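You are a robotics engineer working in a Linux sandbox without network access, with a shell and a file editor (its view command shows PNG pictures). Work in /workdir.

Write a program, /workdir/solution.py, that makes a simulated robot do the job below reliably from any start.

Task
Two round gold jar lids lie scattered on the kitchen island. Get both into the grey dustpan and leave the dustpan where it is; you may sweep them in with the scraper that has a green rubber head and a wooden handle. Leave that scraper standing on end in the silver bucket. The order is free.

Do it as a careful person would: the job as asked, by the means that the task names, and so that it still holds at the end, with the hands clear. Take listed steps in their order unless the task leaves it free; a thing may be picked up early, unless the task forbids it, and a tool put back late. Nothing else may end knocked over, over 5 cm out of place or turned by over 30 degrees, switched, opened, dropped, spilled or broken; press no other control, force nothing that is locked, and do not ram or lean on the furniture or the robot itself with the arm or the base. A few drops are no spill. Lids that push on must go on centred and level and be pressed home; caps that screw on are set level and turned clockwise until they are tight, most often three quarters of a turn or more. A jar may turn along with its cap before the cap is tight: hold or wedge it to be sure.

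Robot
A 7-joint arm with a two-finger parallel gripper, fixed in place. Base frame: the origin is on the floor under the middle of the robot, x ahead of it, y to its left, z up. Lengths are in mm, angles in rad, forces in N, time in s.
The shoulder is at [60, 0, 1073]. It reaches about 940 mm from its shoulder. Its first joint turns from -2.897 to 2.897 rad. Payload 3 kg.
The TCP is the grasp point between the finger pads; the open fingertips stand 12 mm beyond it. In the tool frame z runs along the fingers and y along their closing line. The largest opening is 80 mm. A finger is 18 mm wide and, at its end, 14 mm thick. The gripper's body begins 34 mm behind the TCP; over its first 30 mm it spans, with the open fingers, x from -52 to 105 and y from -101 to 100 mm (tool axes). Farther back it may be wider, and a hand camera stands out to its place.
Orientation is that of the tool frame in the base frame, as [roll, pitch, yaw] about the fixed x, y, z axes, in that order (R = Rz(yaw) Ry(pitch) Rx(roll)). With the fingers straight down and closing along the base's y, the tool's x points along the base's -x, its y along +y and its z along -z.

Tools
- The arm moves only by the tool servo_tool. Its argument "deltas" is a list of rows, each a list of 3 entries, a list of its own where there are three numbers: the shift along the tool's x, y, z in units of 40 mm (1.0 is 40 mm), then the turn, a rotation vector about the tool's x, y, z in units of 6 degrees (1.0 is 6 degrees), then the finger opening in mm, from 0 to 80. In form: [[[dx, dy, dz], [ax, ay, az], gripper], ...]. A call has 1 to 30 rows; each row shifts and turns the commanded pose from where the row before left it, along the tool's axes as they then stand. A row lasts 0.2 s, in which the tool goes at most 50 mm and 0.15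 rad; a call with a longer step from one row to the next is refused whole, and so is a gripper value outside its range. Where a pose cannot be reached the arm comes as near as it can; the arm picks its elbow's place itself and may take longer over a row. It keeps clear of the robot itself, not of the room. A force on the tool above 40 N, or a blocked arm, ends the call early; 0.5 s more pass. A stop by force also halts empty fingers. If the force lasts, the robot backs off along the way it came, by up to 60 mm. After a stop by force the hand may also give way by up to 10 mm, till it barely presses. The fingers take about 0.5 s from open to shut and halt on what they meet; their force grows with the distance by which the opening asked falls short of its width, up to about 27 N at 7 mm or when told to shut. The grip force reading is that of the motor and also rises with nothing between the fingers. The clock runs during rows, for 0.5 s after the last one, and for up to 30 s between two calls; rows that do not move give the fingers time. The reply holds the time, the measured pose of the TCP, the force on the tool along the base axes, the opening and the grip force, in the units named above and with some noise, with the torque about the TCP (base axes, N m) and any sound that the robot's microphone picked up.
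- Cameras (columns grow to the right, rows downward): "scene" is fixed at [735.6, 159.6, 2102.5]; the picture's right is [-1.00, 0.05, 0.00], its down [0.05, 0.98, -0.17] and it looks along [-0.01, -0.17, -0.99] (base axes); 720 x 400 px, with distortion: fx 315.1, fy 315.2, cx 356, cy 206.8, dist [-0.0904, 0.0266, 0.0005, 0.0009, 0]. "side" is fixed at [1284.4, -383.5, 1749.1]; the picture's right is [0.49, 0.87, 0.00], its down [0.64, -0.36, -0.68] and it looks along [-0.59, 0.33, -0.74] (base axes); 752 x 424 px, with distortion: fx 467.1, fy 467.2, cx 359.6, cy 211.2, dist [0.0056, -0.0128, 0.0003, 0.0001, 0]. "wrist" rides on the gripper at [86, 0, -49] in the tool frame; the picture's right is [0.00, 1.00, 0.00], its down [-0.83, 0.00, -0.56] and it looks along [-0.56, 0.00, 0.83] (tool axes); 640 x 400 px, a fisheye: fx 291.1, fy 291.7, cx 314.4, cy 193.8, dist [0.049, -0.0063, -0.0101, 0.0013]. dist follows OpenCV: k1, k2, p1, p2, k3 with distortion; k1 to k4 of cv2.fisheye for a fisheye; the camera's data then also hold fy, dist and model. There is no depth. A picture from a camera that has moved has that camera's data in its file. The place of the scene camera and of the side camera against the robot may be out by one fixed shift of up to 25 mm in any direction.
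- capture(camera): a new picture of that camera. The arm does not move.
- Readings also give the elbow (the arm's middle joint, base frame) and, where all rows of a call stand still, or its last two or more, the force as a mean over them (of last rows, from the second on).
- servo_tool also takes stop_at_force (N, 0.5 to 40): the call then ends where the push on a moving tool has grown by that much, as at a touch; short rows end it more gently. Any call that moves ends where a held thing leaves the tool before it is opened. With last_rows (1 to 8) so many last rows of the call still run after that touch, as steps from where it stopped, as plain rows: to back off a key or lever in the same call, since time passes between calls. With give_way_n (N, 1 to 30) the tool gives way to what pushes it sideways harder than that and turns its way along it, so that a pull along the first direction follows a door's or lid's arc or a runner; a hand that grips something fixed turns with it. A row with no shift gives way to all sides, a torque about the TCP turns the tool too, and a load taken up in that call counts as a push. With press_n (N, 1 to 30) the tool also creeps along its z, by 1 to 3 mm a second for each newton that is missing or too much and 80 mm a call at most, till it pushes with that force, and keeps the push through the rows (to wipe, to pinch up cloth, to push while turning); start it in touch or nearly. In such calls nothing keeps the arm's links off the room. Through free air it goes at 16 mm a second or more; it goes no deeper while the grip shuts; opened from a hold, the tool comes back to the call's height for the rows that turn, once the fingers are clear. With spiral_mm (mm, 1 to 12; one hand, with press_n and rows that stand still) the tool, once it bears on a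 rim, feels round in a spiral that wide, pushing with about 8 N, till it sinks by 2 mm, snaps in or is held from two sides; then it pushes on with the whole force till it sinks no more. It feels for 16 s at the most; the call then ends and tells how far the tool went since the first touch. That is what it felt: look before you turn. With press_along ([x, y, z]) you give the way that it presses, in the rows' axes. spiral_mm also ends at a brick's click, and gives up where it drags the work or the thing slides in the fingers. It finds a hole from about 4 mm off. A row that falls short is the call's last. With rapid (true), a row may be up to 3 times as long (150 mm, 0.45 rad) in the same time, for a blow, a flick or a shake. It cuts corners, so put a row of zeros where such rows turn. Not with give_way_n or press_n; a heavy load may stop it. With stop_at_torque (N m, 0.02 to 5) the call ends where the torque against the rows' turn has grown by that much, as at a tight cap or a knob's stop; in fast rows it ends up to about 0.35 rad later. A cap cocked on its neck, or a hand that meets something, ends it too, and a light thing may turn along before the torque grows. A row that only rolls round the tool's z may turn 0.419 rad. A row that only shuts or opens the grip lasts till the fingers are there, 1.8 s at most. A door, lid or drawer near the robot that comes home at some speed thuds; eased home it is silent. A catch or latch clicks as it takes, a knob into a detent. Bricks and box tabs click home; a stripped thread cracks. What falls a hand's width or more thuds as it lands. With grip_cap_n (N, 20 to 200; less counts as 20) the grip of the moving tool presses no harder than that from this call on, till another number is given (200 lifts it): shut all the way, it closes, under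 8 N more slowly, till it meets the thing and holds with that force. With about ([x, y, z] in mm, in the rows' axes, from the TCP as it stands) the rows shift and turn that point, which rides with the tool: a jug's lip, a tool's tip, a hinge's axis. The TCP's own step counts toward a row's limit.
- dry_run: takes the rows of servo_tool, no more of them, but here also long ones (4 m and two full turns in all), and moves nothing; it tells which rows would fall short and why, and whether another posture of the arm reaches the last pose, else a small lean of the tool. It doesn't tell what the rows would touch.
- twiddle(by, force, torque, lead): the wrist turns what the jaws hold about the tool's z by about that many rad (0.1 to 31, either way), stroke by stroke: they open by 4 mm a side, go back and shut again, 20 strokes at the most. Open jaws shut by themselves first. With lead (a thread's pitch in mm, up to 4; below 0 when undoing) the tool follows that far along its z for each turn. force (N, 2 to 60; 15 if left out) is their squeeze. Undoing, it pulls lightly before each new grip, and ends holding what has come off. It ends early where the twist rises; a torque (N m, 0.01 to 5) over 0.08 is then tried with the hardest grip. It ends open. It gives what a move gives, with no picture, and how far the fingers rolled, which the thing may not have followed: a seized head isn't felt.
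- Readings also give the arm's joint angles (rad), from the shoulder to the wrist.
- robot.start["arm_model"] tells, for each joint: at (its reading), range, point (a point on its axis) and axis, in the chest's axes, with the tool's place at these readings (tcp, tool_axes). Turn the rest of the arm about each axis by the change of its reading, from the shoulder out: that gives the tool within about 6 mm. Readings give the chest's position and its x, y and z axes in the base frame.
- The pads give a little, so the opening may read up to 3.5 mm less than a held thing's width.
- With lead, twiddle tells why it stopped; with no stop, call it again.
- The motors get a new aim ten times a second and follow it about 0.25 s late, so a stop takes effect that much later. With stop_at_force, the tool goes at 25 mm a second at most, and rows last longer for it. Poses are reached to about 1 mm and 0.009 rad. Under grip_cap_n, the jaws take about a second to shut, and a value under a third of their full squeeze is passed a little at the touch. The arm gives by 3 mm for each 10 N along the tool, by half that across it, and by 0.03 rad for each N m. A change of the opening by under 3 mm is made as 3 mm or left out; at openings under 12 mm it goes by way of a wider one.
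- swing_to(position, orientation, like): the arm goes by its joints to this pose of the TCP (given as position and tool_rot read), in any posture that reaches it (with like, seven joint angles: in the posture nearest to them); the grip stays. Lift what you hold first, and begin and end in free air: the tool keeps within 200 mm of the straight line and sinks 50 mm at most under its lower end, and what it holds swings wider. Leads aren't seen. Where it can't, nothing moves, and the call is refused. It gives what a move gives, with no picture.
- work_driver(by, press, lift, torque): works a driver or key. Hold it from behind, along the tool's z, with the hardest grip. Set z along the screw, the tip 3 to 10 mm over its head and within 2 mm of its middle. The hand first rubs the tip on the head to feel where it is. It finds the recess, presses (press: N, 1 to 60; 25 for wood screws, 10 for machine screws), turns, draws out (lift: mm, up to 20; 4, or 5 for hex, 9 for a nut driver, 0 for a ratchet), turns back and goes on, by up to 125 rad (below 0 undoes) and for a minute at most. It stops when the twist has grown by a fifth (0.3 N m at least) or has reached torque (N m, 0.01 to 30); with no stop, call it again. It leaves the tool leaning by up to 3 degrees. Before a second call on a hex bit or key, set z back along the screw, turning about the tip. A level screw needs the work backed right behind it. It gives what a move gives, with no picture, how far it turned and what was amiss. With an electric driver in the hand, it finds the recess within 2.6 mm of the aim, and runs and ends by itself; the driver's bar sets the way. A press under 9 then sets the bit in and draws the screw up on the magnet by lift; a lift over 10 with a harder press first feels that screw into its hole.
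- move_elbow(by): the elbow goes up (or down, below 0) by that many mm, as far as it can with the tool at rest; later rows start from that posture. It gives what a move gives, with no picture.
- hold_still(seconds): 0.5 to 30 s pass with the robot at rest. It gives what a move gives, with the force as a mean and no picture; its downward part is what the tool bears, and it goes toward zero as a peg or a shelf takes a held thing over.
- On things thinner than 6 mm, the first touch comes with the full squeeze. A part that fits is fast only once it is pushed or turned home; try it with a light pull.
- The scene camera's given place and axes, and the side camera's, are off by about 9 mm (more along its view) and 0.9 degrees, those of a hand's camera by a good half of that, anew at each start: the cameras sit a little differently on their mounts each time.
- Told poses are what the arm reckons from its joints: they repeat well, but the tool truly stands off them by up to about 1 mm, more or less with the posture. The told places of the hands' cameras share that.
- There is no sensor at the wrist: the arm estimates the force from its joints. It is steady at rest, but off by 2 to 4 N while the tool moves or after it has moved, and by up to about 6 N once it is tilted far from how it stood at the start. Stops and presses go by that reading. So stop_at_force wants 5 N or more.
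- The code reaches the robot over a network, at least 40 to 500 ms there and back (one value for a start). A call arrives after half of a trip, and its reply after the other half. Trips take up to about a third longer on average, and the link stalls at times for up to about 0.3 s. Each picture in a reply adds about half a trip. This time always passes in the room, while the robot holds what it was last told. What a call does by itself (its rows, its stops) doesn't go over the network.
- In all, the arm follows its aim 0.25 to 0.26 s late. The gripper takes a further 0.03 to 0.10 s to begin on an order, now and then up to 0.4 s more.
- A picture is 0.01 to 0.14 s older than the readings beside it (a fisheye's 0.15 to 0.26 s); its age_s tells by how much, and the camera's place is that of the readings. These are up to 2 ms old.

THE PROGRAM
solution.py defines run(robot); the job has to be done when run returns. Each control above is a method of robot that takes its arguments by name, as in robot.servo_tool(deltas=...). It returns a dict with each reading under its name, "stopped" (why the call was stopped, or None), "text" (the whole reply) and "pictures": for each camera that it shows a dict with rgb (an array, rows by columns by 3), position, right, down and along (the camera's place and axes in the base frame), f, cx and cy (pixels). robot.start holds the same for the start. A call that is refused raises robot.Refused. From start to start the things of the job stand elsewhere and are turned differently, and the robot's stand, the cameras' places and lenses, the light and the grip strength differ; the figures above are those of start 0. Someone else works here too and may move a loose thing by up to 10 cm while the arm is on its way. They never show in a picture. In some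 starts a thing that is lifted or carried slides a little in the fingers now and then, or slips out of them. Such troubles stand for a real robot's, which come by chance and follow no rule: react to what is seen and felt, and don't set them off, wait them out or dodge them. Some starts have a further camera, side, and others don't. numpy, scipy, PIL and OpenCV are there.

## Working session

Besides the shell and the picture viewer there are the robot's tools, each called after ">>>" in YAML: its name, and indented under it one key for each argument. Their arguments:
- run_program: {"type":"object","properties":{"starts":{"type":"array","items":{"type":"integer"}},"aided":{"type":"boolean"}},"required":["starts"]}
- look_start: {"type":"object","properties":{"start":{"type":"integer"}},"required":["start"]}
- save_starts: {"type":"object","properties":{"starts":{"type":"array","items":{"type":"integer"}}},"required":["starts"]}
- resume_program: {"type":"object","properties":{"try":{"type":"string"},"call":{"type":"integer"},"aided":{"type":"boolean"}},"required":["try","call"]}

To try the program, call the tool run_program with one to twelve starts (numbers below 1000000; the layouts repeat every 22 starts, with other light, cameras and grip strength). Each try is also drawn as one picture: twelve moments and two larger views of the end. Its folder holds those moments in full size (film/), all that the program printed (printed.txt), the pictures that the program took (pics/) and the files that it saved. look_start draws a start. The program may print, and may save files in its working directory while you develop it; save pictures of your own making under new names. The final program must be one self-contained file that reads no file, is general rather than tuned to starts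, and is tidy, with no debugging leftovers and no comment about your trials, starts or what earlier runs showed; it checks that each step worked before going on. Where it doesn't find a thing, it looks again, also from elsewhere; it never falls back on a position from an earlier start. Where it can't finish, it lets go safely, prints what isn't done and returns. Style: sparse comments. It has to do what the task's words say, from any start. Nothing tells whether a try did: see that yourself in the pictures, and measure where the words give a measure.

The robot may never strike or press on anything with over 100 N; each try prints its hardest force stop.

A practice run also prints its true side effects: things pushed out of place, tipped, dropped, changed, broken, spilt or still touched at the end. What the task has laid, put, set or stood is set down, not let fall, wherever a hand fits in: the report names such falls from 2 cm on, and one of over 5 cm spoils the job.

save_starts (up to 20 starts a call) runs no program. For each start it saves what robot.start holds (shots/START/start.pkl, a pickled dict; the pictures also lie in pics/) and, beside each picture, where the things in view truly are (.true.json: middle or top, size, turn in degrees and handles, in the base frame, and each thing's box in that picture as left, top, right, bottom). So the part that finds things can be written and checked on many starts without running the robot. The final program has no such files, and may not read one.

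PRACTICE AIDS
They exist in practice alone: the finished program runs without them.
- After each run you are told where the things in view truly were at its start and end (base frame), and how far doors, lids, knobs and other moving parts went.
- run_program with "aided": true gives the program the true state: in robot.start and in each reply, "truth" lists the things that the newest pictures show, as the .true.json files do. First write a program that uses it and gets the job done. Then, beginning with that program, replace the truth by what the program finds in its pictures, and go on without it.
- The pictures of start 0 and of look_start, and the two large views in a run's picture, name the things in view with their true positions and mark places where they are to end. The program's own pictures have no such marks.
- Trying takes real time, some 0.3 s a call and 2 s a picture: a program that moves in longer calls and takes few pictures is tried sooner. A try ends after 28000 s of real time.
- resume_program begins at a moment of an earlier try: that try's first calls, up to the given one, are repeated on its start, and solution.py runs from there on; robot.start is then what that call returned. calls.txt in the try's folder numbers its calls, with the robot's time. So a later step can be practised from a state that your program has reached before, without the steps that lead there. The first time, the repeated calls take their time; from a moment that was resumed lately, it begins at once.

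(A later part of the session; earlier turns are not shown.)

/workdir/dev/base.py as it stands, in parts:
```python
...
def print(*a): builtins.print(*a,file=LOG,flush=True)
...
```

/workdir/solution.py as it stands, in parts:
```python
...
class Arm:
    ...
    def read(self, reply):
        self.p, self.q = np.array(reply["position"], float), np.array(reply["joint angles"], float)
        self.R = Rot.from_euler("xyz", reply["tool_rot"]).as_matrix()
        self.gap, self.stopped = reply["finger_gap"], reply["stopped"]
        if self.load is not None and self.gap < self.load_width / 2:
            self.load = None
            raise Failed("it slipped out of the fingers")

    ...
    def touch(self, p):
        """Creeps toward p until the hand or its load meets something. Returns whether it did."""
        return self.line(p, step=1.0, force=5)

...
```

```bash
cd /workdir; cat src/c_arm.py src/d_plan.py
```

```text
def tool_rot(yaw, tilt):
    """The hand camera faces along yaw and the fingers lean that way by tilt, which lowers the camera."""
    return turn(UP, yaw) @ turn(-ACROSS, tilt) @ np.diag([-1.0, 1, -1])


def blind_parts(gap):
    """The pieces of the hand that its camera sees."""
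    tip = grid((-11, 11), (-1, 17), (13, -7))
    root = np.r_[grid((-12, 12), (3, 19), (-7,)), grid((-13, 13), (10, 29), (-20, -36))]
    fingers = [(part + gap / 2 * ACROSS) * [1, side, 1] for part in (tip, root) for side in (-1, 1)]
    return fingers + [grid((-40, 25), (y, y + 25), (-34,)) for y in range(-100, 100, 25)]


PALM = np.r_[grid((-35, 0, 35), np.linspace(-102, 102, 11), (-36, -68, -100)),
             grid((-52,), (-40, 0, 40), (-42, -70, -100)),
             grid((55, 80, 103), (-25, 0, 25), (-52, -88)),
             grid((70,), (-25, 25), (-42,)),
             grid((-25, 25), (-95, 95), (-130,))]
FINGER = np.array([[x, y, z] for x in (-9, 9) for y, z in ((0, 12), (14, 12), (0, -5), (16, -5), (26, -20))])


def hand_points(gap, load=None):
    """Points on the palm, the load and the fingers, for each opening."""
    fixed = PALM if load is None else np.r_[PALM, load]
    finger = FINGER + np.multiply.outer(gap, ACROSS / 2)[..., None, :]
    return np.concatenate([np.broadcast_to(fixed, finger.shape[:-2] + fixed.shape), finger, finger * [1, -1, 1]], -2)


class Chain:
    """The arm's kinematics, for many postures at once."""

    def __init__(self, start):
        model = start["arm_model"]
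        frame, origin = np.array(start["chest axes"]), np.array(start["chest position"])
        self.at, self.limits = np.array(model["at"]), np.array(model["range"]).T
        self.points = origin + np.vstack([model["point"], model["tcp"]]) @ frame
        self.axes = np.array(model["axis"]) @ frame
        self.axes /= np.linalg.norm(self.axes, axis=1, keepdims=True)
        self.tool = Rot.from_matrix((np.array(model["tool_axes"]) @ frame).T).as_matrix()
        self.shoulder = self.points[1]

    def forward(self, q):
        R, shift = np.tile(np.eye(3), (len(q), 1, 1)), 0
        points, axes = [], []
        for point, axis, angle in zip(self.points, self.axes, (q - self.at).T):
            points.append(R @ point + shift)
            axes.append(R @ axis)
            R = R @ turn(axis, angle)
            shift = points[-1] - R @ point
        return R @ self.points[7] + shift, R @ self.tool, np.stack(points, 1), np.stack(axes, 1)

    def bearing(self, p):
        return np.arctan2(p[..., 1] - self.shoulder[1], p[..., 0] - self.shoulder[0])

    def solve(self, p, R, q=None):
        """Elbow-up postures for the poses, followed from q if given, and whether they reach them."""
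        steps = 24 if q is None else 14
        if q is None:
            q = np.tile([0, 0.3, 0, 1.7, 0, 1.0, 0], (len(p), 1))
            q[:, 0] = self.bearing(p)
            middle = self.limits[:, 6].mean()
            q[:, 6] = middle + wrap(q[:, 0] - np.arctan2(-R[:, 0, 1], R[:, 1, 1]) - middle)
        q = np.broadcast_to(q, (len(p), 7))
        for k in range(steps):
            tcp, now, points, axes = self.forward(q)
            error = np.c_[(p - tcp) / 400, Rot.from_matrix(R @ now.transpose(0, 2, 1)).as_rotvec()]
            J = np.concatenate([np.cross(axes, tcp[:, None] - points) / 400, axes], 2)
            pull = -q * (np.arange(7) == 2) * (0.5 if k < steps - 6 else 0)
            rest = error - np.einsum("nji,nj->ni", J, pull)
            step = pull + (J @ np.linalg.solve(J.transpose(0, 2, 1) @ J + 1e-3 * np.eye(6), rest[..., None]))[..., 0]
            q = np.clip(q + step / np.maximum(1, 2 * np.abs(step).max(1, keepdims=True)), *self.limits)
        return q, np.linalg.norm(error, axis=1) < 0.002

    def links(self, q):
        """Middles and radii of balls that cover the arm; the first five are those round the elbow."""
        tcp, R, points, axes = self.forward(q)
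        elbow, wrist, along, side = points[:, 3], points[:, 5], axes[:, 4], axes[:, 5]
        balls = [(self.shoulder + 240 * axes[:, 2], 60), (elbow + 55 * axes[:, 3], 62), (elbow - 55 * axes[:, 3], 62)]
        balls += [(wrist - d * along, 60) for d in (340, 280, 220)]
        balls += [(wrist - d * along + 80 * side, 38) for d in (165, 110, 60)]
        balls += [(wrist + d * side, 52) for d in (0, 40, 80)]
        balls += [(tcp - d * R[..., 2], 48) for d in (130, 170, 210, 250)]
        return np.stack([b[0] for b in balls], 1), np.array([b[1] for b in balls])


class Arm:
    """The robot's moves and readings."""

    def __init__(self, robot):
        self.robot, self.opening = robot, OPEN
        self.load = self.load_width = None
        self.read(robot.start)
        self.shifts = [camera_shift(robot.start["pictures"]["wrist"], self.p, self.R)]

    def read(self, reply):
        self.p, self.q = np.array(reply["position"], float), np.array(reply["joint angles"], float)
        self.R = Rot.from_euler("xyz", reply["tool_rot"]).as_matrix()
        self.gap, self.stopped = reply["finger_gap"], reply["stopped"]
        if self.load is not None and self.gap < self.load_width / 2:
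            self.load = None
            raise Failed("it slipped out of the fingers")

    def line(self, p, R=None, step=20.0, force=None):
        """A straight move, which ends at a push of that force if one is given. Returns whether it was stopped."""
        twist = np.zeros(3) if R is None else Rot.from_matrix(self.R.T @ R).as_rotvec()
        count = int(max(np.linalg.norm(p - self.p) / step, np.linalg.norm(twist) / 0.05)) + 1
        shifts = (p - self.p) @ self.R @ Rot.from_rotvec(np.outer(np.arange(count) / count, twist)).as_matrix()
        row_turn = (np.degrees(twist) / count / 6).tolist()
        rows = [[row_shift, row_turn, self.opening] for row_shift in (shifts / count / 40).tolist()]
        for k in range(0, count, 30):
            self.read(self.robot.servo_tool(deltas=rows[k:k + 30], **({"stop_at_force": force} if force else {})))
            if self.stopped:
                return True
        return False

    def reach(self, p, R=None, tolerance=4.0):
        """A slow straight move that must arrive without meeting anything."""
        for force in (6, 10):
            self.line(p, R, 5, force)
            if np.linalg.norm(self.p - p) < tolerance:
                return
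        raise Failed("the hand was held up on its way")

    def touch(self, p):
        """Creeps toward p until the hand or its load meets something. Returns whether it did."""
        return self.line(p, step=1.0, force=5)

    def swing(self, p, R, q):
        """A short move by the joints. Returns whether it was stopped."""
        angles = Rot.from_matrix(R).as_euler("xyz")
        try:
            self.read(self.robot.swing_to(position=p.tolist(), orientation=angles.tolist(), like=q.tolist()))
        except self.robot.Refused:
            self.line(p, R)
        return bool(self.stopped)

    def grip(self, opening):
        self.opening, self.load = float(min(opening, OPEN)), None
        self.read(self.robot.servo_tool(deltas=[[[0, 0, 0], [0, 0, 0], self.opening]] * 3))

    def take(self, points, narrowest, widest):
        """Shuts the fingers on a thing that these points span."""
        before = self.opening
        self.grip(0)
        if not narrowest < self.gap < widest:
            self.grip(before)
            raise Failed("the fingers did not get hold of it")
        self.load, self.load_width = (points - self.p) @ self.R, self.gap

    def look(self):
        time.sleep(0.4)
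        picture = self.robot.capture(camera="wrist")["pictures"]["wrist"]
        if self.gap > OPEN - 1 and len(self.shifts) < 5:
            self.shifts.append(camera_shift(picture, self.p, self.R))
        view = View(picture, self.R @ np.median(self.shifts, 0))
        for part in blind_parts(self.gap):
            view.hide(placed(part, self.p, self.R))
        return view
def outside(*beyond):
    """Distance from a solid, given how far a point lies beyond each of its faces."""
    return np.sqrt(sum(np.maximum(b, 0) ** 2 for b in beyond)) + np.minimum(np.max(beyond, 0), 0)


def crowding(room, scale=12.0):
    """Cost of the spare distances along the last axis; infinite where one is used up."""
    tight = np.exp(-np.maximum(room / scale, -1))
    return np.where(room < -scale / 4, np.inf, 2 * tight + 2 * tight ** 4).sum(-1)


def scraper_width(along):
    return np.where(along < NECK, 17, np.interp(along, (NECK, 133), (37, 53)))


def tip_depth(tilt):
    """How far the fingertips reach below the TCP."""
    return 12 * np.cos(tilt) + 8 * np.abs(np.sin(tilt))


def per_pose(R, paths):
    """Tool orientations, given for each path or for each of its poses, as one for each pose."""
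    return np.broadcast_to(R[:, None] if R.ndim == 3 else R, paths.shape + (3,))


SCRAPER_POINTS = np.array([[x, side * scraper_width(x) / 2, 0] for x in np.linspace(-140, 140, 15) for side in (-1, 1)])


class World:
    """What is known of the things on the counter."""
    CELL, SPAN = 5, 1200

    def __init__(self):
        self.lids, self.misses = [], []
        self.scraper = self.head = self.pan = self.bucket = self.vase = None
        self.cells = np.zeros((2 * self.SPAN // self.CELL,) * 2)

    def map_clutter(self, views):
        points = at_height(grid(*[np.arange(-self.SPAN, self.SPAN, self.CELL)] * 2), COUNTER + 4)
        least = np.fmin.reduce([view.sample(ndimage.maximum_filter(view.clutter(), 3), points) for view in views])
        cells = np.nan_to_num(least, nan=0.5).reshape(self.cells.shape)
        if self.scraper is not None:
            cells[self.from_scraper(points).reshape(cells.shape) < 18] = 0
        self.cells = ndimage.gaussian_filter(ndimage.maximum_filter(cells, 3), 1.5)

    def clutter(self, points):
        index = np.clip((points[..., :2] + self.SPAN) / self.CELL + 0.5, 0, len(self.cells) - 1).astype(int)
        return self.cells[index[..., 0], index[..., 1]]

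    def overhang(self, points, inset=0.0):
        """How far points lie outside the part of the counter that the standing things span."""
        foot = FLOOR_R * toward(np.arange(8) * np.pi / 4)
        corners = [at_height(place, 0) + foot for place in (self.bucket, self.vase) if place is not None]
        if self.pan is not None:
            corners.append(from_local(grid((0, -PAN_DEPTH), (-PAN_HALF, PAN_HALF), (0,)), self.pan))
        if len(corners) < 2:
            return np.zeros(points.shape[:-1])
        sides = ConvexHull(np.concatenate(corners)[:, :2]).equations
        return np.maximum((points[..., :2] @ sides[:, :2].T + sides[:, 2]).max(-1) + inset, 0)

    def in_pan(self, lid):
        x, y, _ = to_local(at_height(lid, COUNTER), self.pan)
        return -PAN_DEPTH < x < -LIP - lid[2] + 6 and abs(y) < PAN_HALF

    def from_pan(self, points):
        x, y, _ = np.moveaxis(to_local(points, self.pan), -1, 0)
        return outside(x, -PAN_DEPTH - x, np.abs(y) - PAN_HALF)

    def from_scraper(self, points):
        x, y, z = np.moveaxis(to_local(points, self.scraper), -1, 0)
        aside, above = np.abs(y), z - SCRAPER_THICK
        head = outside(NECK - x, x - SCRAPER_HALF, aside - scraper_width(np.maximum(x, NECK)) / 2, above)
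        return np.minimum(head, outside(np.abs(x) - SCRAPER_HALF, aside - 8.5, above))

    def room(self, points, radius=0.0, scraper=True):
        """For each set of points (last but one axis), the spare distance to each thing."""
        z = points[..., 2]
        gaps = [np.full(z.shape, 500.0)]
        gaps += [outside(apart(points, lid) - lid[2], z - COUNTER - LID_HEIGHT - PAN_FLOOR) - 4 for lid in self.lids]
        if scraper and self.scraper is not None:
            gaps.append(self.from_scraper(points) - 4)
        if self.head is not None:
            gaps.append(np.linalg.norm(points - self.head, axis=-1) - 60)
        if self.bucket is not None:
            wall = np.interp(z, (COUNTER, RIM_Z), (FLOOR_R, RIM_R))
            gaps.append(outside(apart(points, self.bucket) - wall, z - RIM_Z) - 8)
        if self.vase is not None:
            r = apart(points, self.vase)
            (low, high), (stem, crown) = PLANT_Z, PLANT_R
            under = ((r - stem) * (high - low) - (z - low) * (crown - stem)) / np.hypot(high - low, crown - stem)
            gaps.append(np.minimum(r - stem, np.maximum(under, r - crown)) - 10)
        if self.pan is not None:
            x, y, h = np.moveaxis(to_local(points, self.pan), -1, 0)
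            wall = PAN_WALL * ramp(-x, 0, PAN_SLOPE)
            sides = outside(np.abs(np.abs(y) - PAN_HALF - 5) - 12, x, -PAN_DEPTH - x, h - wall)
            back = outside(np.abs(x + PAN_DEPTH) - 16, np.abs(y) - PAN_HALF, h - PAN_WALL)
            handle = outside(np.abs(x + PAN_DEPTH + 65) - 65, np.abs(y) - 15, h - PAN_WALL - 7)
            gaps.append(np.min([sides, back, handle], 0) - 3)
        return np.stack([(gap - radius).min(-1) for gap in gaps], -1)


class Planner:
    """Chooses grasps, places and routes that the arm reaches and that keep clear of the things."""
    HOVER, CARRY, DETOUR = 65.0, 35.0, 4.0
    # up, toward the robot, sideways
    WAYPOINTS = ((35, 0, 0), (80, 0, 0), (80, 100, 0), (170, 0, 0), (170, 100, 0), (270, 60, 0), (270, 180, 0),
                 (380, 160, 0), (0, 170, 0), (40, 260, 0), (15, 130, 50), (15, 130, -50),
                 (200, 220, 110), (200, 220, -110))

    def __init__(self, chain, world):
        self.chain, self.world = chain, world

    def joint_room(self, q):
        return np.c_[q - self.chain.limits[0], self.chain.limits[1] - q, q[:, 3] - STRETCHED]

    def arm_room(self, q):
        balls, radii = self.chain.links(q)
        low = np.where(apart(balls, self.chain.shoulder) > 200, balls[..., 2] - radii, np.inf)
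        stools = low[:, :5] - STOOL_TOP + np.maximum(150 - self.world.overhang(balls[:, :5]), 0) / 2
        return np.c_[self.world.room(balls, radii), stools.min(1), low.min(1) - COUNTER - 30]

    def rate(self, p, R, gap, cost=0.0, load=None, scraper=True):
        """Costs and postures of candidate paths, each a few poses of the tool (axis 1)."""
        def hand_cost(p, R, gap):
            hand = placed(hand_points(gap[:, None], load), p, R)
            over_counter = hand[:, :, :len(PALM), 2].min((1, 2)) - COUNTER - 4
            hand = hand.reshape(len(p), -1, 3)
            return crowding(np.c_[over_counter, self.world.room(hand, scraper=scraper)]) + self.landing(hand)

        R = per_pose(R, p)
        cost = cost + in_batches(hand_cost, p, R, np.broadcast_to(gap, len(p)), size=150)
        q, strain = np.zeros(p.shape[:2] + (7,)), np.zeros(len(p))
        for k in range(p.shape[1]):
            live = np.flatnonzero(np.isfinite(cost + strain))
            if len(live):
                q[live, k], reached = self.chain.solve(p[live, k], R[live, k], q[live, k - 1] if k else None)
                here = crowding(self.joint_room(q[live, k]) - 0.06, 0.12) / 2 + crowding(self.arm_room(q[live, k]))
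                strain[live] = np.maximum(strain[live], np.where(reached, here, np.inf))
        return cost + strain, q

    def landing(self, hand):
        """Cost of whatever lies under the lowest parts of the hand, and of places where a grasp has failed."""
        low = ramp(hand[..., 2], COUNTER + 26, COUNTER + 14)
        missed = sum((np.exp(-(apart(hand, miss) / 14) ** 2) * low).max(-1) for miss in self.world.misses)
        return 4 * (self.world.clutter(hand) * low).max(-1) + 2 * missed

    def hazards(self, q, gap, load):
        """For each posture, how risky it is to pass through, followed by its spare distances."""
        p, R, _, _ = self.chain.forward(q)
        hand, danger = placed(hand_points(gap, load), p, R), 0
        if load is not None:
            held = placed(load, p, R)
            drooping = held - 0.15 * apart(held, p[:, None])[..., None] * UP
            hand, fall = np.concatenate([hand, drooping], 1), held[..., 2].mean(1) - COUNTER
            danger = self.world.overhang(held.mean(1), 0.3 * fall) / 12 + fall / 100
        room = np.c_[self.world.room(hand), self.arm_room(q), 3 * (hand[..., 2].min(1) - COUNTER - 12)]
        return np.c_[danger + (80 * np.exp(-np.maximum(room, -10) / 10)).sum(1), room]

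    def route(self, start, goal, gap, load=None):
        """Postures from start to goal, by way of raised and drawn-in ones where needed; none if it is blocked."""
        ends = np.array([start, goal])
        p, R, _, _ = self.chain.forward(ends)
        nodes = [ends]
        bearing = self.chain.bearing(p)
        for lift, inward, aside in self.WAYPOINTS:
            via = p + lift * UP - inward * toward(bearing) + aside * toward(bearing + np.pi / 2)
            q, reached = self.chain.solve(via, R, ends)
            nodes.append(q[reached & (self.joint_room(q).min(1) > 0.1)])
        nodes = np.concatenate(nodes)
        blends = np.random.default_rng(0).integers(len(nodes), size=(10, 2))
        nodes = np.r_[nodes, nodes[blends].mean(1)]

        i, j = np.triu_indices(len(nodes), 1)
        q = np.linspace(nodes[i], nodes[j], 30, axis=1).reshape(-1, 7)
        hazards = in_batches(lambda part: self.hazards(part, gap, load), q, size=500).reshape(len(i), 30, -1)
        danger, room = hazards[..., 0], hazards[..., 1:]
        allowed = np.minimum(room[0, [0, -1]].min(0), 0) - 3
        length = np.linalg.norm((nodes[i] - nodes[j]) * [1, 1, 1, 0.8, 0.4, 0.4, 0.2], axis=1)
        usable = (room >= allowed).all((1, 2))
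        costs = np.zeros((len(nodes),) * 2)
        costs[i, j] = usable * (0.3 + length * (1 + danger.mean(1)))
        total, previous = dijkstra(costs, directed=False, indices=1, return_predecessors=True)
        if np.isinf(total[0]):
            return []
        way = [0]
        while way[-1] != 1:
            way.append(previous[way[-1]])
        return nodes[way]

    def lid_grasps(self, lid):
        yaw, tilt = grid(np.arange(24) * np.pi / 12, (0, -0.2, -0.4, -0.6, -0.75, 0.25)).T
        R = tool_rot(yaw, tilt)
        p = at_height(lid[:2] - (R @ PINCH)[:, :2], COUNTER + 4.5 + tip_depth(tilt))
        path = p[:, None] + np.outer((self.HOVER, self.CARRY, 0), UP)
        cost, q = self.rate(path, R, OPEN, 1.5 * np.abs(tilt))
        return Choices(cost, path, R, q, tilt=tilt, gap=np.full(len(p), OPEN))

    def lid_places(self, radius, tilt, height):
        """Ways in through the pan's mouth and down onto its floor; height is that of the TCP over the lid's foot."""
        pan = self.world.pan
        x, y, yaw = grid((-95, -115, -135, -155), np.arange(-66, 67, 22), pan[2] + np.arange(16) * np.pi / 8).T
        R = tool_rot(yaw, tilt)
        depths = np.c_[np.full(len(x), 20), x / 2, x, x]
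        spots = np.stack(np.broadcast_arrays(depths, y[:, None], [self.CARRY] * 3 + [PAN_FLOOR]), -1)
        path = from_local(spots, pan) + height * UP - at_height(R @ PINCH, 0)[:, None]
        rim = radius * toward(np.arange(12) * np.pi / 6)
        load = (rim + at_height(R[0] @ PINCH, -height)) @ R[0]
        cost = ((x + 130) / 35) ** 2 + ((np.abs(y) - 44) / 35) ** 2 + 0.6 * (1 + np.cos(yaw - pan[2]))
        cost, q = self.rate(path, R, 2 * radius + 12, cost, load)
        return Choices(cost, path, R, q)

    def lid_moves(self, lid):
        """Grasps rated also by how well the lid is then set down, as the fingers keep their tilt."""
        grasps = self.lid_grasps(lid)
        for tilt in np.unique(grasps.fields["tilt"][np.isfinite(grasps.cost)]):
            places = self.lid_places(lid[2], tilt, 4.5 + tip_depth(tilt))
            same = grasps.fields["tilt"] == tilt
            twist = np.abs(grasps.q[same, 0, 6, None] - places.q[:, 0, 6])
            grasps.cost[same] += (places.cost + 0.3 * twist).min(1)
        return grasps

    def pinches(self, poses, along, flip, tilt, cost=0.0):
        """Paths down to where the open fingers stand on the counter, either side of that point of the scraper."""
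        R = tool_rot(poses[..., 2] + flip, tilt)
        spot = at_height(poses, 0) + along[:, None] * toward(poses[..., 2])
        p = at_height(spot - R @ PINCH, COUNTER + 1 + tip_depth(tilt))
        path = p[:, None] + np.outer((self.HOVER, self.CARRY, 0), UP)
        gap = scraper_width(along) + 20
        cost, q = self.rate(path, R, gap, cost, scraper=False)
        return Choices(cost, path, R, q, along=along, flip=np.broadcast_to(flip, len(p)), tilt=tilt, gap=gap)

    def head_grasps(self, poses):
        """For each pose, grasps by the head with the handle pointing away from the camera."""
        k, along, tilt = grid(np.arange(len(poses)), (100, 112), (0.2, 0.35, 0.5)).T
        return self.pinches(poses[k.astype(int)], along, np.pi, tilt, (along - 100) / 24 + ((tilt - 0.3) / 0.2) ** 2)

    def any_grasps(self, poses):
        """For each pose, grasps that serve to lay the scraper elsewhere."""
        tilts = (-0.8, -0.6, -0.4, -0.2, 0, 0.25, 0.45)
        k, along, flip, tilt = grid(np.arange(len(poses)), (115, 90, 35, 5, -25), (0, np.pi), tilts).T
        cost = self.DETOUR + np.abs(along - 50) / 50 + np.abs(tilt)
        return self.pinches(poses[k.astype(int)], along, flip, tilt, cost)

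    def sweep(self, poses):
        """Cost of the scraper's lying at each pose."""
        outline = from_local(SCRAPER_POINTS, poses)
        room = np.c_[self.world.room(outline, scraper=False), self.world.from_pan(outline).min(-1) - 5]
        return crowding(room) + 6 * self.world.clutter(outline).max(-1) + self.world.overhang(outline).max(-1) / 5

    def rest_spots(self, pose):
        """Bare places on the counter where the scraper could be taken by its head, and their costs."""
        reach, bearing = grid(np.arange(480, 830, 30), self.chain.bearing(pose) + np.arange(-14, 15) * 0.045).T
        heads = with_turns((self.chain.shoulder + reach[:, None] * toward(bearing))[:, :2], 24)
        poses = heads - 105 * toward(heads[:, 2])
        cost = in_batches(self.sweep, poses) + apart(poses, pose) / 300 + np.abs(wrap(poses[:, 2] - pose[2])) / 3
        keep = np.argsort(cost + np.abs(wrap(poses[:, 2] + np.pi - self.chain.bearing(heads))))[:500]
        cost = cost[keep] + 1.5 * self.head_grasps(poses[keep]).cost.reshape(len(keep), -1).min(1)
        best = np.argsort(cost)[:150]
        return poses[keep[best]], cost[best]

    def rests(self, spots, grasp):
        poses, cost = spots
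        same = np.ones(len(poses))
        rests = self.pinches(poses, grasp.along * same, grasp.flip, grasp.tilt * same, cost)
        rests.cost += 0.3 * np.abs(rests.q[:, 0, 6] - grasp.q[0, 6])
        return rests

    def relays(self, pose, spots):
        """Grasps rated also by how well the scraper is then laid at one of the spots."""
        grasps = self.any_grasps(pose[None])
        for rank, k in enumerate(np.argsort(grasps.cost)):
            promising = rank < 16 and grasps.cost[k] < np.inf
            grasps.cost[k] += self.rests(spots, grasps.at(k)).cost.min() if promising else np.inf
        return grasps

    def drags(self):
        """Paths on which the shut fingers press on the scraper and draw it toward where it can be grasped."""
        pose = self.world.scraper
        way, length = grid(np.arange(48) * np.pi / 24, (30, 45, 60, 80, 100, 125, 150)).T
        shifts = length[:, None] * toward(way)
        value = self.DETOUR + length / 100 + sum(self.sweep(pose + part * shifts) for part in (0.4, 0.7, 1, 1)) / 3
        remote = np.maximum(apart(pose + shifts, self.chain.shoulder) - 750, 0) / 15
        keep = np.argsort(value + remote)[:130]
        shifts, ends = shifts[keep], pose + shifts[keep]
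        head = self.head_grasps(ends).cost.reshape(len(ends), -1).min(1)
        other = self.any_grasps(ends).cost.reshape(len(ends), -1).min(1)
        value = value[keep] + np.min([head, other + 3, 25 + remote[keep]], 0)

        along, yaw, tilt, roll = grid((115, 95, 75, 30, -10, -60, -110), np.arange(24) * np.pi / 12,
                                      np.arange(-0.8, 0.55, 0.13), np.arange(-2, 3) * 0.13).T
        R = tool_rot(yaw, tilt) @ turn(np.array([1.0, 0, 0]), roll)
        tips = placed(grid((-9, 9), (-14, 14), (12,)), np.zeros(3), R)
        depth = -tips[..., 2]
        weight = np.exp((depth - depth.max(1, keepdims=True)) / 1.5)
        contact = (tips * weight[..., None]).sum(1) / weight.sum(1, keepdims=True)
        spot = at_height(pose, 0) + along[:, None] * toward(pose[2])
        p = at_height(spot - contact, COUNTER + SCRAPER_THICK + depth.max(1))
        lean = np.abs(tilt) + 3 * np.abs(roll) + np.abs(along - 75) / 100
        first = self.rate(p[:, None], R, 0, lean, scraper=False)[0]

        k, j = grid(np.argsort(first)[:60], np.argsort(value)[:40]).astype(int).T
        path = p[k, None] + np.array([0, 0, 0.5, 1, 1])[:, None] * shifts[j, None] + np.outer((50, 0, 0, 0, 50), UP)
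        cost, q = self.rate(path, R[k], 0, value[j] + lean[k], scraper=False)
        return Choices(cost, path, R[k], q, along=along[k], gap=np.zeros(len(k)))

    def insertions(self, hold):
        """Paths down into the bucket, close to its rim, onto the rim, onto the floor, and away from the scraper."""
        bucket, depth = self.world.bucket, RIM_Z - FLOOR_Z
        facing = self.chain.bearing(bucket) + np.pi
        diagonals = self.world.pan[2] + np.arange(1, 8, 2) * np.pi / 4
        yaws = facing + np.arange(-15, 16) * 0.1
        yaw, way, entry, lean = grid(yaws, diagonals, (0, 0.12, 0.24), (0.15, 0.22, 0.28)).T
        leans = np.c_[entry, entry, entry, lean, lean, lean, lean]
        height = np.array([depth + 40, 110, 12, 12, 12, 0, 80])
        sideways = np.outer(LEAN_R - depth * np.tan(lean), (0, 0, 0, 1, 1, 1, 1)) + height * np.tan(leans)
        sideways[:, 3] -= 22
        foot = at_height(bucket, FLOOR_Z) + sideways[..., None] * toward(way)[:, None] + np.outer(height, UP)
        R = turn(UP, way[:, None]) @ turn(ACROSS, leans) @ tool_rot(yaw - way, hold[2] - np.pi / 2)[:, None]
        path = foot - R @ in_hand(np.array([-SCRAPER_HALF, 0, 0]), hold)
        cost = 15 * np.abs(lean - 0.22) + 2 * entry + np.abs(yaw - facing) / 3 + 8 * np.sin(yaw - way) ** 2
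        cost += self.world.overhang(path[:, 0] - 150 * R[:, 0, :, 2]) / 200
        cost, q = self.rate(path, R, OPEN, cost)
        return Choices(cost, path, R, q)


def held_as(pose, p, R):
    """The hold (see in_hand) on a scraper that lies at this pose, with its head toward the camera."""
    x, _, z = (at_height(pose, COUNTER + SCRAPER_THICK / 2) - p) @ R
    ahead = toward(pose[2]) @ R
    return np.array([x, z, np.arctan2(-ahead[2], ahead[0])])


class Choices:
    """Candidate paths with their costs, tool orientations, postures and further fields."""

    def __init__(self, cost, path, R, q, **extra):
        self.cost, self.q = cost, q
        self.fields = dict(extra, cost=cost, path=path, q=q, R=per_pose(R, path))

    def at(self, k):
        return SimpleNamespace(**{name: values[k] for name, values in self.fields.items()})

    def ranked(self, near=None):
        """The best paths that start from clearly different postures; those that start near this one are favoured."""
        starts = self.q[:, 0]
        cost = self.cost + (0 if near is None else 6 * np.abs(starts - near).max(1))
        while np.isfinite(cost.min()):
            k = cost.argmin()
            yield self.at(k)
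            cost[np.abs(starts - starts[k]).max(1) < 0.3] = np.inf
```

```bash
cd /workdir; cat src/e_job.py; cat build.py
```

```text
class Job:
    """Looks, does the next thing that is undone, and looks again."""
    ROUNDS = 24
    # bearing from the middle of the work, distance from the shoulder, height, tilt
    LOOKOUTS = ((0, 400, 1300, 0.1), (-0.15, 550, 1290, 0.3), (-0.35, 500, 1320, 0.3), (0.15, 500, 1290, 0.25),
                (0, 620, 1340, 0), (0.5, 400, 1300, 0.1), (-0.8, 450, 1300, 0.1), (0.9, 400, 1300, 0.1))
    FINDERS = (("pan", find_pan, 0.65), ("bucket", find_bucket, 0.38), ("vase", find_vase, 0.36),
               ("scraper", find_scraper, 0.45))

    def __init__(self, robot):
        self.arm, self.world, self.chain = Arm(robot), World(), Chain(robot.start)
        self.plan = Planner(self.chain, self.world)
        scene = View(robot.start["pictures"]["scene"])
        self.bearing = self.chain.bearing(scene.place + scene.axes[2] * (COUNTER - scene.place[2]) / scene.axes[2, 2])
        self.grasp, self.doubted = None, set()

    def travel(self, goal):
        """Takes the arm to this posture. Returns whether there was a clear way."""
        arm = self.arm
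        way = self.plan.route(arm.q, goal, arm.gap, arm.load)
        for end in way[1:]:
            stride = 0.45 if arm.load is None else 0.25
            hops = int(np.abs((end - arm.q) * [1, 1, 1, 1, 0.6, 0.6, 0.5]).max() / stride) + 1
            postures = np.linspace(arm.q, end, hops + 1)[1:]
            p, R, _, _ = self.chain.forward(postures)
            if any(map(arm.swing, p, R, postures)) or np.linalg.norm(arm.p - p[-1]) > 20:
                raise Failed("the arm was stopped on its way")
        return len(way) > 0

    def travel_to_best(self, choices, near=None):
        for move in islice(choices.ranked(near), 8):
            if self.travel(move.q[0]):
                return move
        raise Failed("the arm has no room for its next move")

    def lookouts(self):
        for aside, distance, z, tilt in self.LOOKOUTS:
            yaw = np.array([self.bearing + aside])
            p = at_height(self.chain.shoulder + distance * toward(yaw), z)
            cost, q = self.plan.rate(p[:, None], tool_rot(yaw, tilt), OPEN)
            if cost[0] < 4 and self.travel(q[0, 0]):
                yield self.arm.look()

    def survey(self):
        """Looks from one place after another until all things are found."""
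        world, views, scores, sightings = self.world, [], {}, []
        earlier = dict(vars(world))
        for view in self.lookouts():
            views.append(view)
            for name, finder, enough in self.FINDERS:
                pose, score = finder(view)
                if score > scores.get(name, enough):
                    unmoved = earlier[name] is not None and alike(pose, earlier[name], 10, 0.04)
                    scores[name] = score
                    setattr(world, name, earlier[name] if unmoved else pose)
            sightings += [(score - apart(lid, view.place) / 2000, lid) for lid, score in find_lids(view)]
            world.lids = []
            for _, lid in sorted(sightings, key=lambda sighting: -sighting[0]):
                if len(world.lids) < 2 and all(apart(lid, other) > 35 for other in world.lids):
                    world.lids.append(lid)
            if len(views) > 1 and "bucket" in scores:
                head, score = find_standing(views, world.bucket)
                if score > max(0.5, scores.get("scraper", 0)):
                    scores["head"], world.head = score, head
                if len(world.lids) == 2 and {"pan", "vase"} <= set(scores) and {"scraper", "head"} & set(scores):
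                    break
        if not views:
            raise Failed("no place to look from")
        world.head = world.head if "head" in scores else None
        world.scraper = world.scraper if "scraper" in scores and "head" not in scores else None
        world.map_clutter(views)

    def loose_lids(self):
        return [k for k, lid in enumerate(self.world.lids) if self.world.pan is None or not self.world.in_pan(lid)]

    def undone(self):
        missing = 2 - len(self.world.lids) + len(self.loose_lids())
        undone = [f"{missing} of the lids not seen in the dustpan"] if missing else []
        if self.world.head is None:
            undone.append("scraper not seen standing in the bucket")
        return undone

    def approach(self, choices, check):
        """Goes to the start of the best move, looks and plans anew, until the move starts where the hand is."""
        arm = self.arm
        self.travel_to_best(choices())
        for _ in range(4):
            check(arm.look())
            moves = choices()
            for move in islice(moves.ranked(arm.q), 1):
                if np.linalg.norm(move.path[0] - arm.p) < 25 and np.abs(move.q[0] - arm.q).max() < 0.3:
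                    arm.line(move.path[0], move.R[0], 10)
                    return move
            self.travel_to_best(moves, arm.q)
        raise Failed("the things keep changing their places")

    def confirm(self, name, seen):
        """A container that can't be made out in its place is looked for afresh, once. Returns whether it is seen."""
        if not seen and name not in self.doubted:
            self.doubted.add(name)
            raise Failed(f"the {name} is not seen in its place")
        return seen

    def move_lid(self, k):
        arm, world, plan = self.arm, self.world, self.plan

        def check_lid(view):
            seen = [lid for lid, _ in find_lids(view) if apart(lid, world.lids[k]) < 20]
            if not seen:
                raise Failed("the lid is no longer where it lay")
            world.lids[k] = seen[0]

        def check_pan(view):
            view.hide(placed(arm.load, arm.p, arm.R))
            self.confirm("pan", find_lip(view, world.pan)[1] > 0.6)

        grasp = self.grasp = self.approach(lambda: plan.lid_moves(world.lids[k]), check_lid)
        arm.reach(grasp.path[2], grasp.R[2])
        radius = world.lids[k][2]
        rim = at_height(world.lids[k], COUNTER) + radius * toward(np.arange(12) * np.pi / 6)
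        arm.take(np.r_[rim, rim + LID_HEIGHT * UP], 2 * radius - 9, 2 * radius + 7)
        del world.lids[k]
        arm.line(grasp.path[1], grasp.R[1], 10)

        place = self.approach(lambda: plan.lid_places(radius, grasp.tilt, grasp.path[2, 2] - COUNTER), check_pan)
        arm.reach(place.path[2], place.R[2])
        arm.reach(place.path[3] + 9 * UP)
        arm.touch(place.path[3] - 7 * UP)
        arm.line(arm.p + UP)
        arm.grip(arm.gap + 14)
        world.lids.append(np.r_[(arm.p + arm.R @ PINCH)[:2], radius])
        arm.line(place.path[2] + 45 * UP, place.R[2], 10)
        arm.grip(OPEN)

    def check_scraper(self, view):
        pose, score = find_scraper(view, self.world.scraper)
        if score < 0.35 or not alike(pose, self.world.scraper, 25, 0.2):
            raise Failed("the scraper is no longer where it lay")
        self.world.scraper = pose

    def pinch(self, grasps):
        """Takes the scraper off the counter and lifts it. Returns how it lay, and where the hand was."""
        arm, world = self.arm, self.world
        grasp = self.grasp = self.approach(grasps, self.check_scraper)
        arm.grip(grasp.gap)
        arm.reach(grasp.path[2] + 7 * UP, grasp.R[2], 3)
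        arm.touch(grasp.path[2] - 6 * UP)
        if arm.p[2] > grasp.path[2, 2] + 4:
            raise Failed("something lies under a finger")
        arm.line(arm.p + 0.8 * UP)
        pose, width = world.scraper, scraper_width(grasp.along)
        arm.take(from_local(SCRAPER_POINTS, pose), width - 9, width + 8)
        world.scraper, p = None, arm.p
        arm.line(grasp.path[0], grasp.R[0], 8)
        return pose, p

    def drag(self):
        arm = self.arm
        move = self.grasp = self.approach(self.plan.drags, self.check_scraper)
        arm.grip(0)
        arm.reach(move.path[1] + 7 * UP, move.R[1])
        if not arm.touch(move.path[1] - 7 * UP):
            raise Failed("the fingers did not meet the scraper")
        arm.line(arm.p - 2.5 * UP)
        start = arm.p
        arm.line(start + move.path[3] - move.path[1] - 2 * UP, move.R[3], 6, 25)
        self.world.scraper = self.world.scraper + at_height(arm.p - start, 0)
        arm.line(arm.p + 50 * UP, step=10)
        arm.grip(OPEN)

    def lay_elsewhere(self, spots):
        arm = self.arm
        _, p = self.pinch(lambda: self.plan.relays(self.world.scraper, spots))
        rest = self.travel_to_best(self.plan.rests(spots, self.grasp))
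        arm.reach(at_height(rest.path[2], p[2] + 8), rest.R[2])
        arm.touch(at_height(rest.path[2], p[2] - 1))
        arm.grip(rest.gap)
        arm.line(rest.path[0], rest.R[0], 10)
        arm.grip(OPEN)

    def stand_in_bucket(self):
        arm, world = self.arm, self.world
        hold = first_hold = held_as(*self.pinch(lambda: self.plan.head_grasps(world.scraper[None])), self.grasp.R[2])

        def hide_scraper(view):
            for solid in (HEAD_SOLID, HANDLE_SOLID):
                view.hide(placed(in_hand(solid * [1, 1.1, 1.3], hold), arm.p, arm.R))
            return view

        def check_hold(view):
            nonlocal hold
            hold = find_held(view, arm.p, arm.R, first_hold)
            arm.load = np.r_[in_hand(SCRAPER_POINTS, hold), in_hand(SCRAPER_POINTS[:2], hold) + [0, 0, 20]]

        def check_bucket(view):
            check_hold(view)
            self.confirm("bucket", find_bucket(hide_scraper(view), world.bucket)[1] > 0.15)

        check_hold(arm.look())
        entry = self.approach(lambda: self.plan.insertions(hold), check_bucket)
        try:
            for p, R in zip(entry.path[1:4], entry.R[1:4]):
                arm.reach(p, R, 14)
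            place, score = find_rim(hide_scraper(arm.look()), world.bucket)
            correction = at_height(place - world.bucket, 0) if self.confirm("rim", score > 0.28) else 0
            leaning, standing, clear = entry.path[4:] + correction
            arm.line(leaning, step=2, force=6)
            arm.touch(standing + 2.5 * (standing - leaning))
        except Failed:
            arm.line(at_height(arm.p, entry.path[0, 2]), step=10, force=15)
            raise
        arm.grip(OPEN)
        world.head = arm.p
        arm.line(clear, step=10)

    def work_on_scraper(self):
        """Takes it to the bucket if its head can be grasped well; otherwise first brings it to where it can."""
        plan, pose = self.plan, self.world.scraper
        steps = [(plan.head_grasps(pose[None]).cost.min(), self.stand_in_bucket)]
        if steps[0][0] > 5:
            spots = plan.rest_spots(pose)
            steps.append((plan.relays(pose, spots).cost.min(), lambda: self.lay_elsewhere(spots)))
            steps.append((plan.drags().cost.min() + 2, self.drag))
        min(steps, key=lambda step: step[0])[1]()

    def let_go(self):
        """Puts what is held back where it was taken from, or else down where it is, and draws the open hand up."""
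        arm, grasp = self.arm, self.grasp
        with suppress(Failed):
            if arm.load is not None and self.travel(grasp.q[0]):
                arm.reach(grasp.path[2] + 12 * UP, grasp.R[2])
        with suppress(Failed):
            if arm.load is not None:
                arm.line(at_height(arm.p, COUNTER), step=2, force=5)
                arm.grip(arm.gap + 14)
        if arm.p[2] < COUNTER + 80:
            arm.line(at_height(arm.p, COUNTER + 80), step=10, force=10)
        arm.grip(OPEN)

    def finish(self):
        world, fruitless = self.world, 0
        for _ in range(self.ROUNDS):
            self.grasp = None
            try:
                self.survey()
                if not self.undone() or fruitless == 2:
                    return
                if self.loose_lids() and world.pan is not None:
                    self.move_lid(min(self.loose_lids(), key=lambda k: apart(world.lids[k], world.pan)))
                elif all(thing is not None for thing in (world.scraper, world.bucket, world.pan)):
                    self.work_on_scraper()
                else:
                    fruitless += 1
            except Failed as trouble:
                print(f"Trying again: {trouble}.")
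                self.let_go()
                if self.grasp is not None:
                    fingertips = np.outer((-1, 1), ACROSS * (self.grasp.gap / 2 + 7)) + PINCH
                    world.misses += list(placed(fingertips, self.grasp.path[2], self.grasp.R[2]))


def run(robot):
    job = Job(robot)
    job.finish()
    if job.undone():
        print(f"Not done: {'; '.join(job.undone())}.")
    else:
        print("Both lids lie in the dustpan and the scraper stands in the bucket.")
import sys,glob
parts=[open(f).read().rstrip('\n') for f in sorted(glob.glob('/workdir/src/*.py'))]+[open(f'/workdir/dev/{n}.py').read().rstrip('\n') for n in sys.argv[1:]]
src='\n\n\n'.join(parts)+'\n'; compile(src,'solution.py','exec'); open('/workdir/solution.py','w').write(src); print(src.count('\n'),'lines')
```

```bash
cd /workdir; cp -r src dev/src_bak5
python - <<'E'
p='src/e_job.py'; s=open(p).read()
old="""            arm.touch(standing + 2.5 * (standing - leaning))
"""
new="""            for _ in range(2):
                if arm.p[2] > standing[2] + 6:
                    arm.touch(standing + 2.5 * (standing - leaning))
"""
assert s.count(old)==1
open(p,'w').write(s.replace(old,new))
E
python build.py; grep -nE "open\(|_log|truth|pickle|imwrite|\.save|start [0-9]|trial" solution.py; awk 'length>120' solution.py | wc -l; grep -n "#" solution.py; python -c "import solution; print('ok')"; tail -15 solution.py; free -m
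```

```text
1163 lines
101:        trial = x[:, None] + moves * 0.75 ** k
102:        value = score(trial.reshape(-1, len(step))).reshape(len(x), -1)
103:        x, best = trial[np.arange(len(x)), value.argmax(1)], value.max(1)
0
22:LEAN_R = 86.0  # how far from the bucket's axis the handle is drawn, so that it surely rests on the rim
26:STRETCHED = 0.52  # the elbow joint's angle at full reach
27:PINCH = np.array([0.0, 0.0, 8.0])  # where the pads meet a flat thing, in tool axes
212:    # a point on an edge of the finger, and the edge's normal
646:    # up, toward the robot, sideways
897:    # bearing from the middle of the work, distance from the shoulder, height, tilt
ok
            except Failed as trouble:
                print(f"Trying again: {trouble}.")
                self.let_go()
                if self.grasp is not None:
                    fingertips = np.outer((-1, 1), ACROSS * (self.grasp.gap / 2 + 7)) + PINCH
                    world.misses += list(placed(fingertips, self.grasp.path[2], self.grasp.R[2]))


def run(robot):
    job = Job(robot)
    job.finish()
    if job.undone():
        print(f"Not done: {'; '.join(job.undone())}.")
    else:
        print("Both lids lie in the dustpan and the scraper stands in the bucket.")
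               total        used        free      shared  buff/cache   available
Mem:            3984         376        3541          13         291        3607
Swap:              0           0           0
```

```bash
cd /workdir; sed -i 's/\btrial\b/nearby/g' src/a_head.py; python build.py; sed -n 93,105p solution.py; md5sum solution.py
```

```text
1163 lines

def climb(score, seeds, step, keep=5, rounds=14):
    """Pattern search from the best seeds. Returns the best point and its score."""
    if not len(seeds):
        return np.zeros(len(step)), -np.inf
    x = seeds[np.argsort(-in_batches(score, seeds))[:keep]]
    moves = grid(*[(0, -1, 1)] * len(step)) * step
    for k in range(rounds):
        nearby = x[:, None] + moves * 0.75 ** k
        value = score(nearby.reshape(-1, len(step))).reshape(len(x), -1)
        x, best = nearby[np.arange(len(x)), value.argmax(1)], value.max(1)
    return x[best.argmax()], best.max()

ff871455f5b21cfeaf20e00d2dd5d521  solution.py
```

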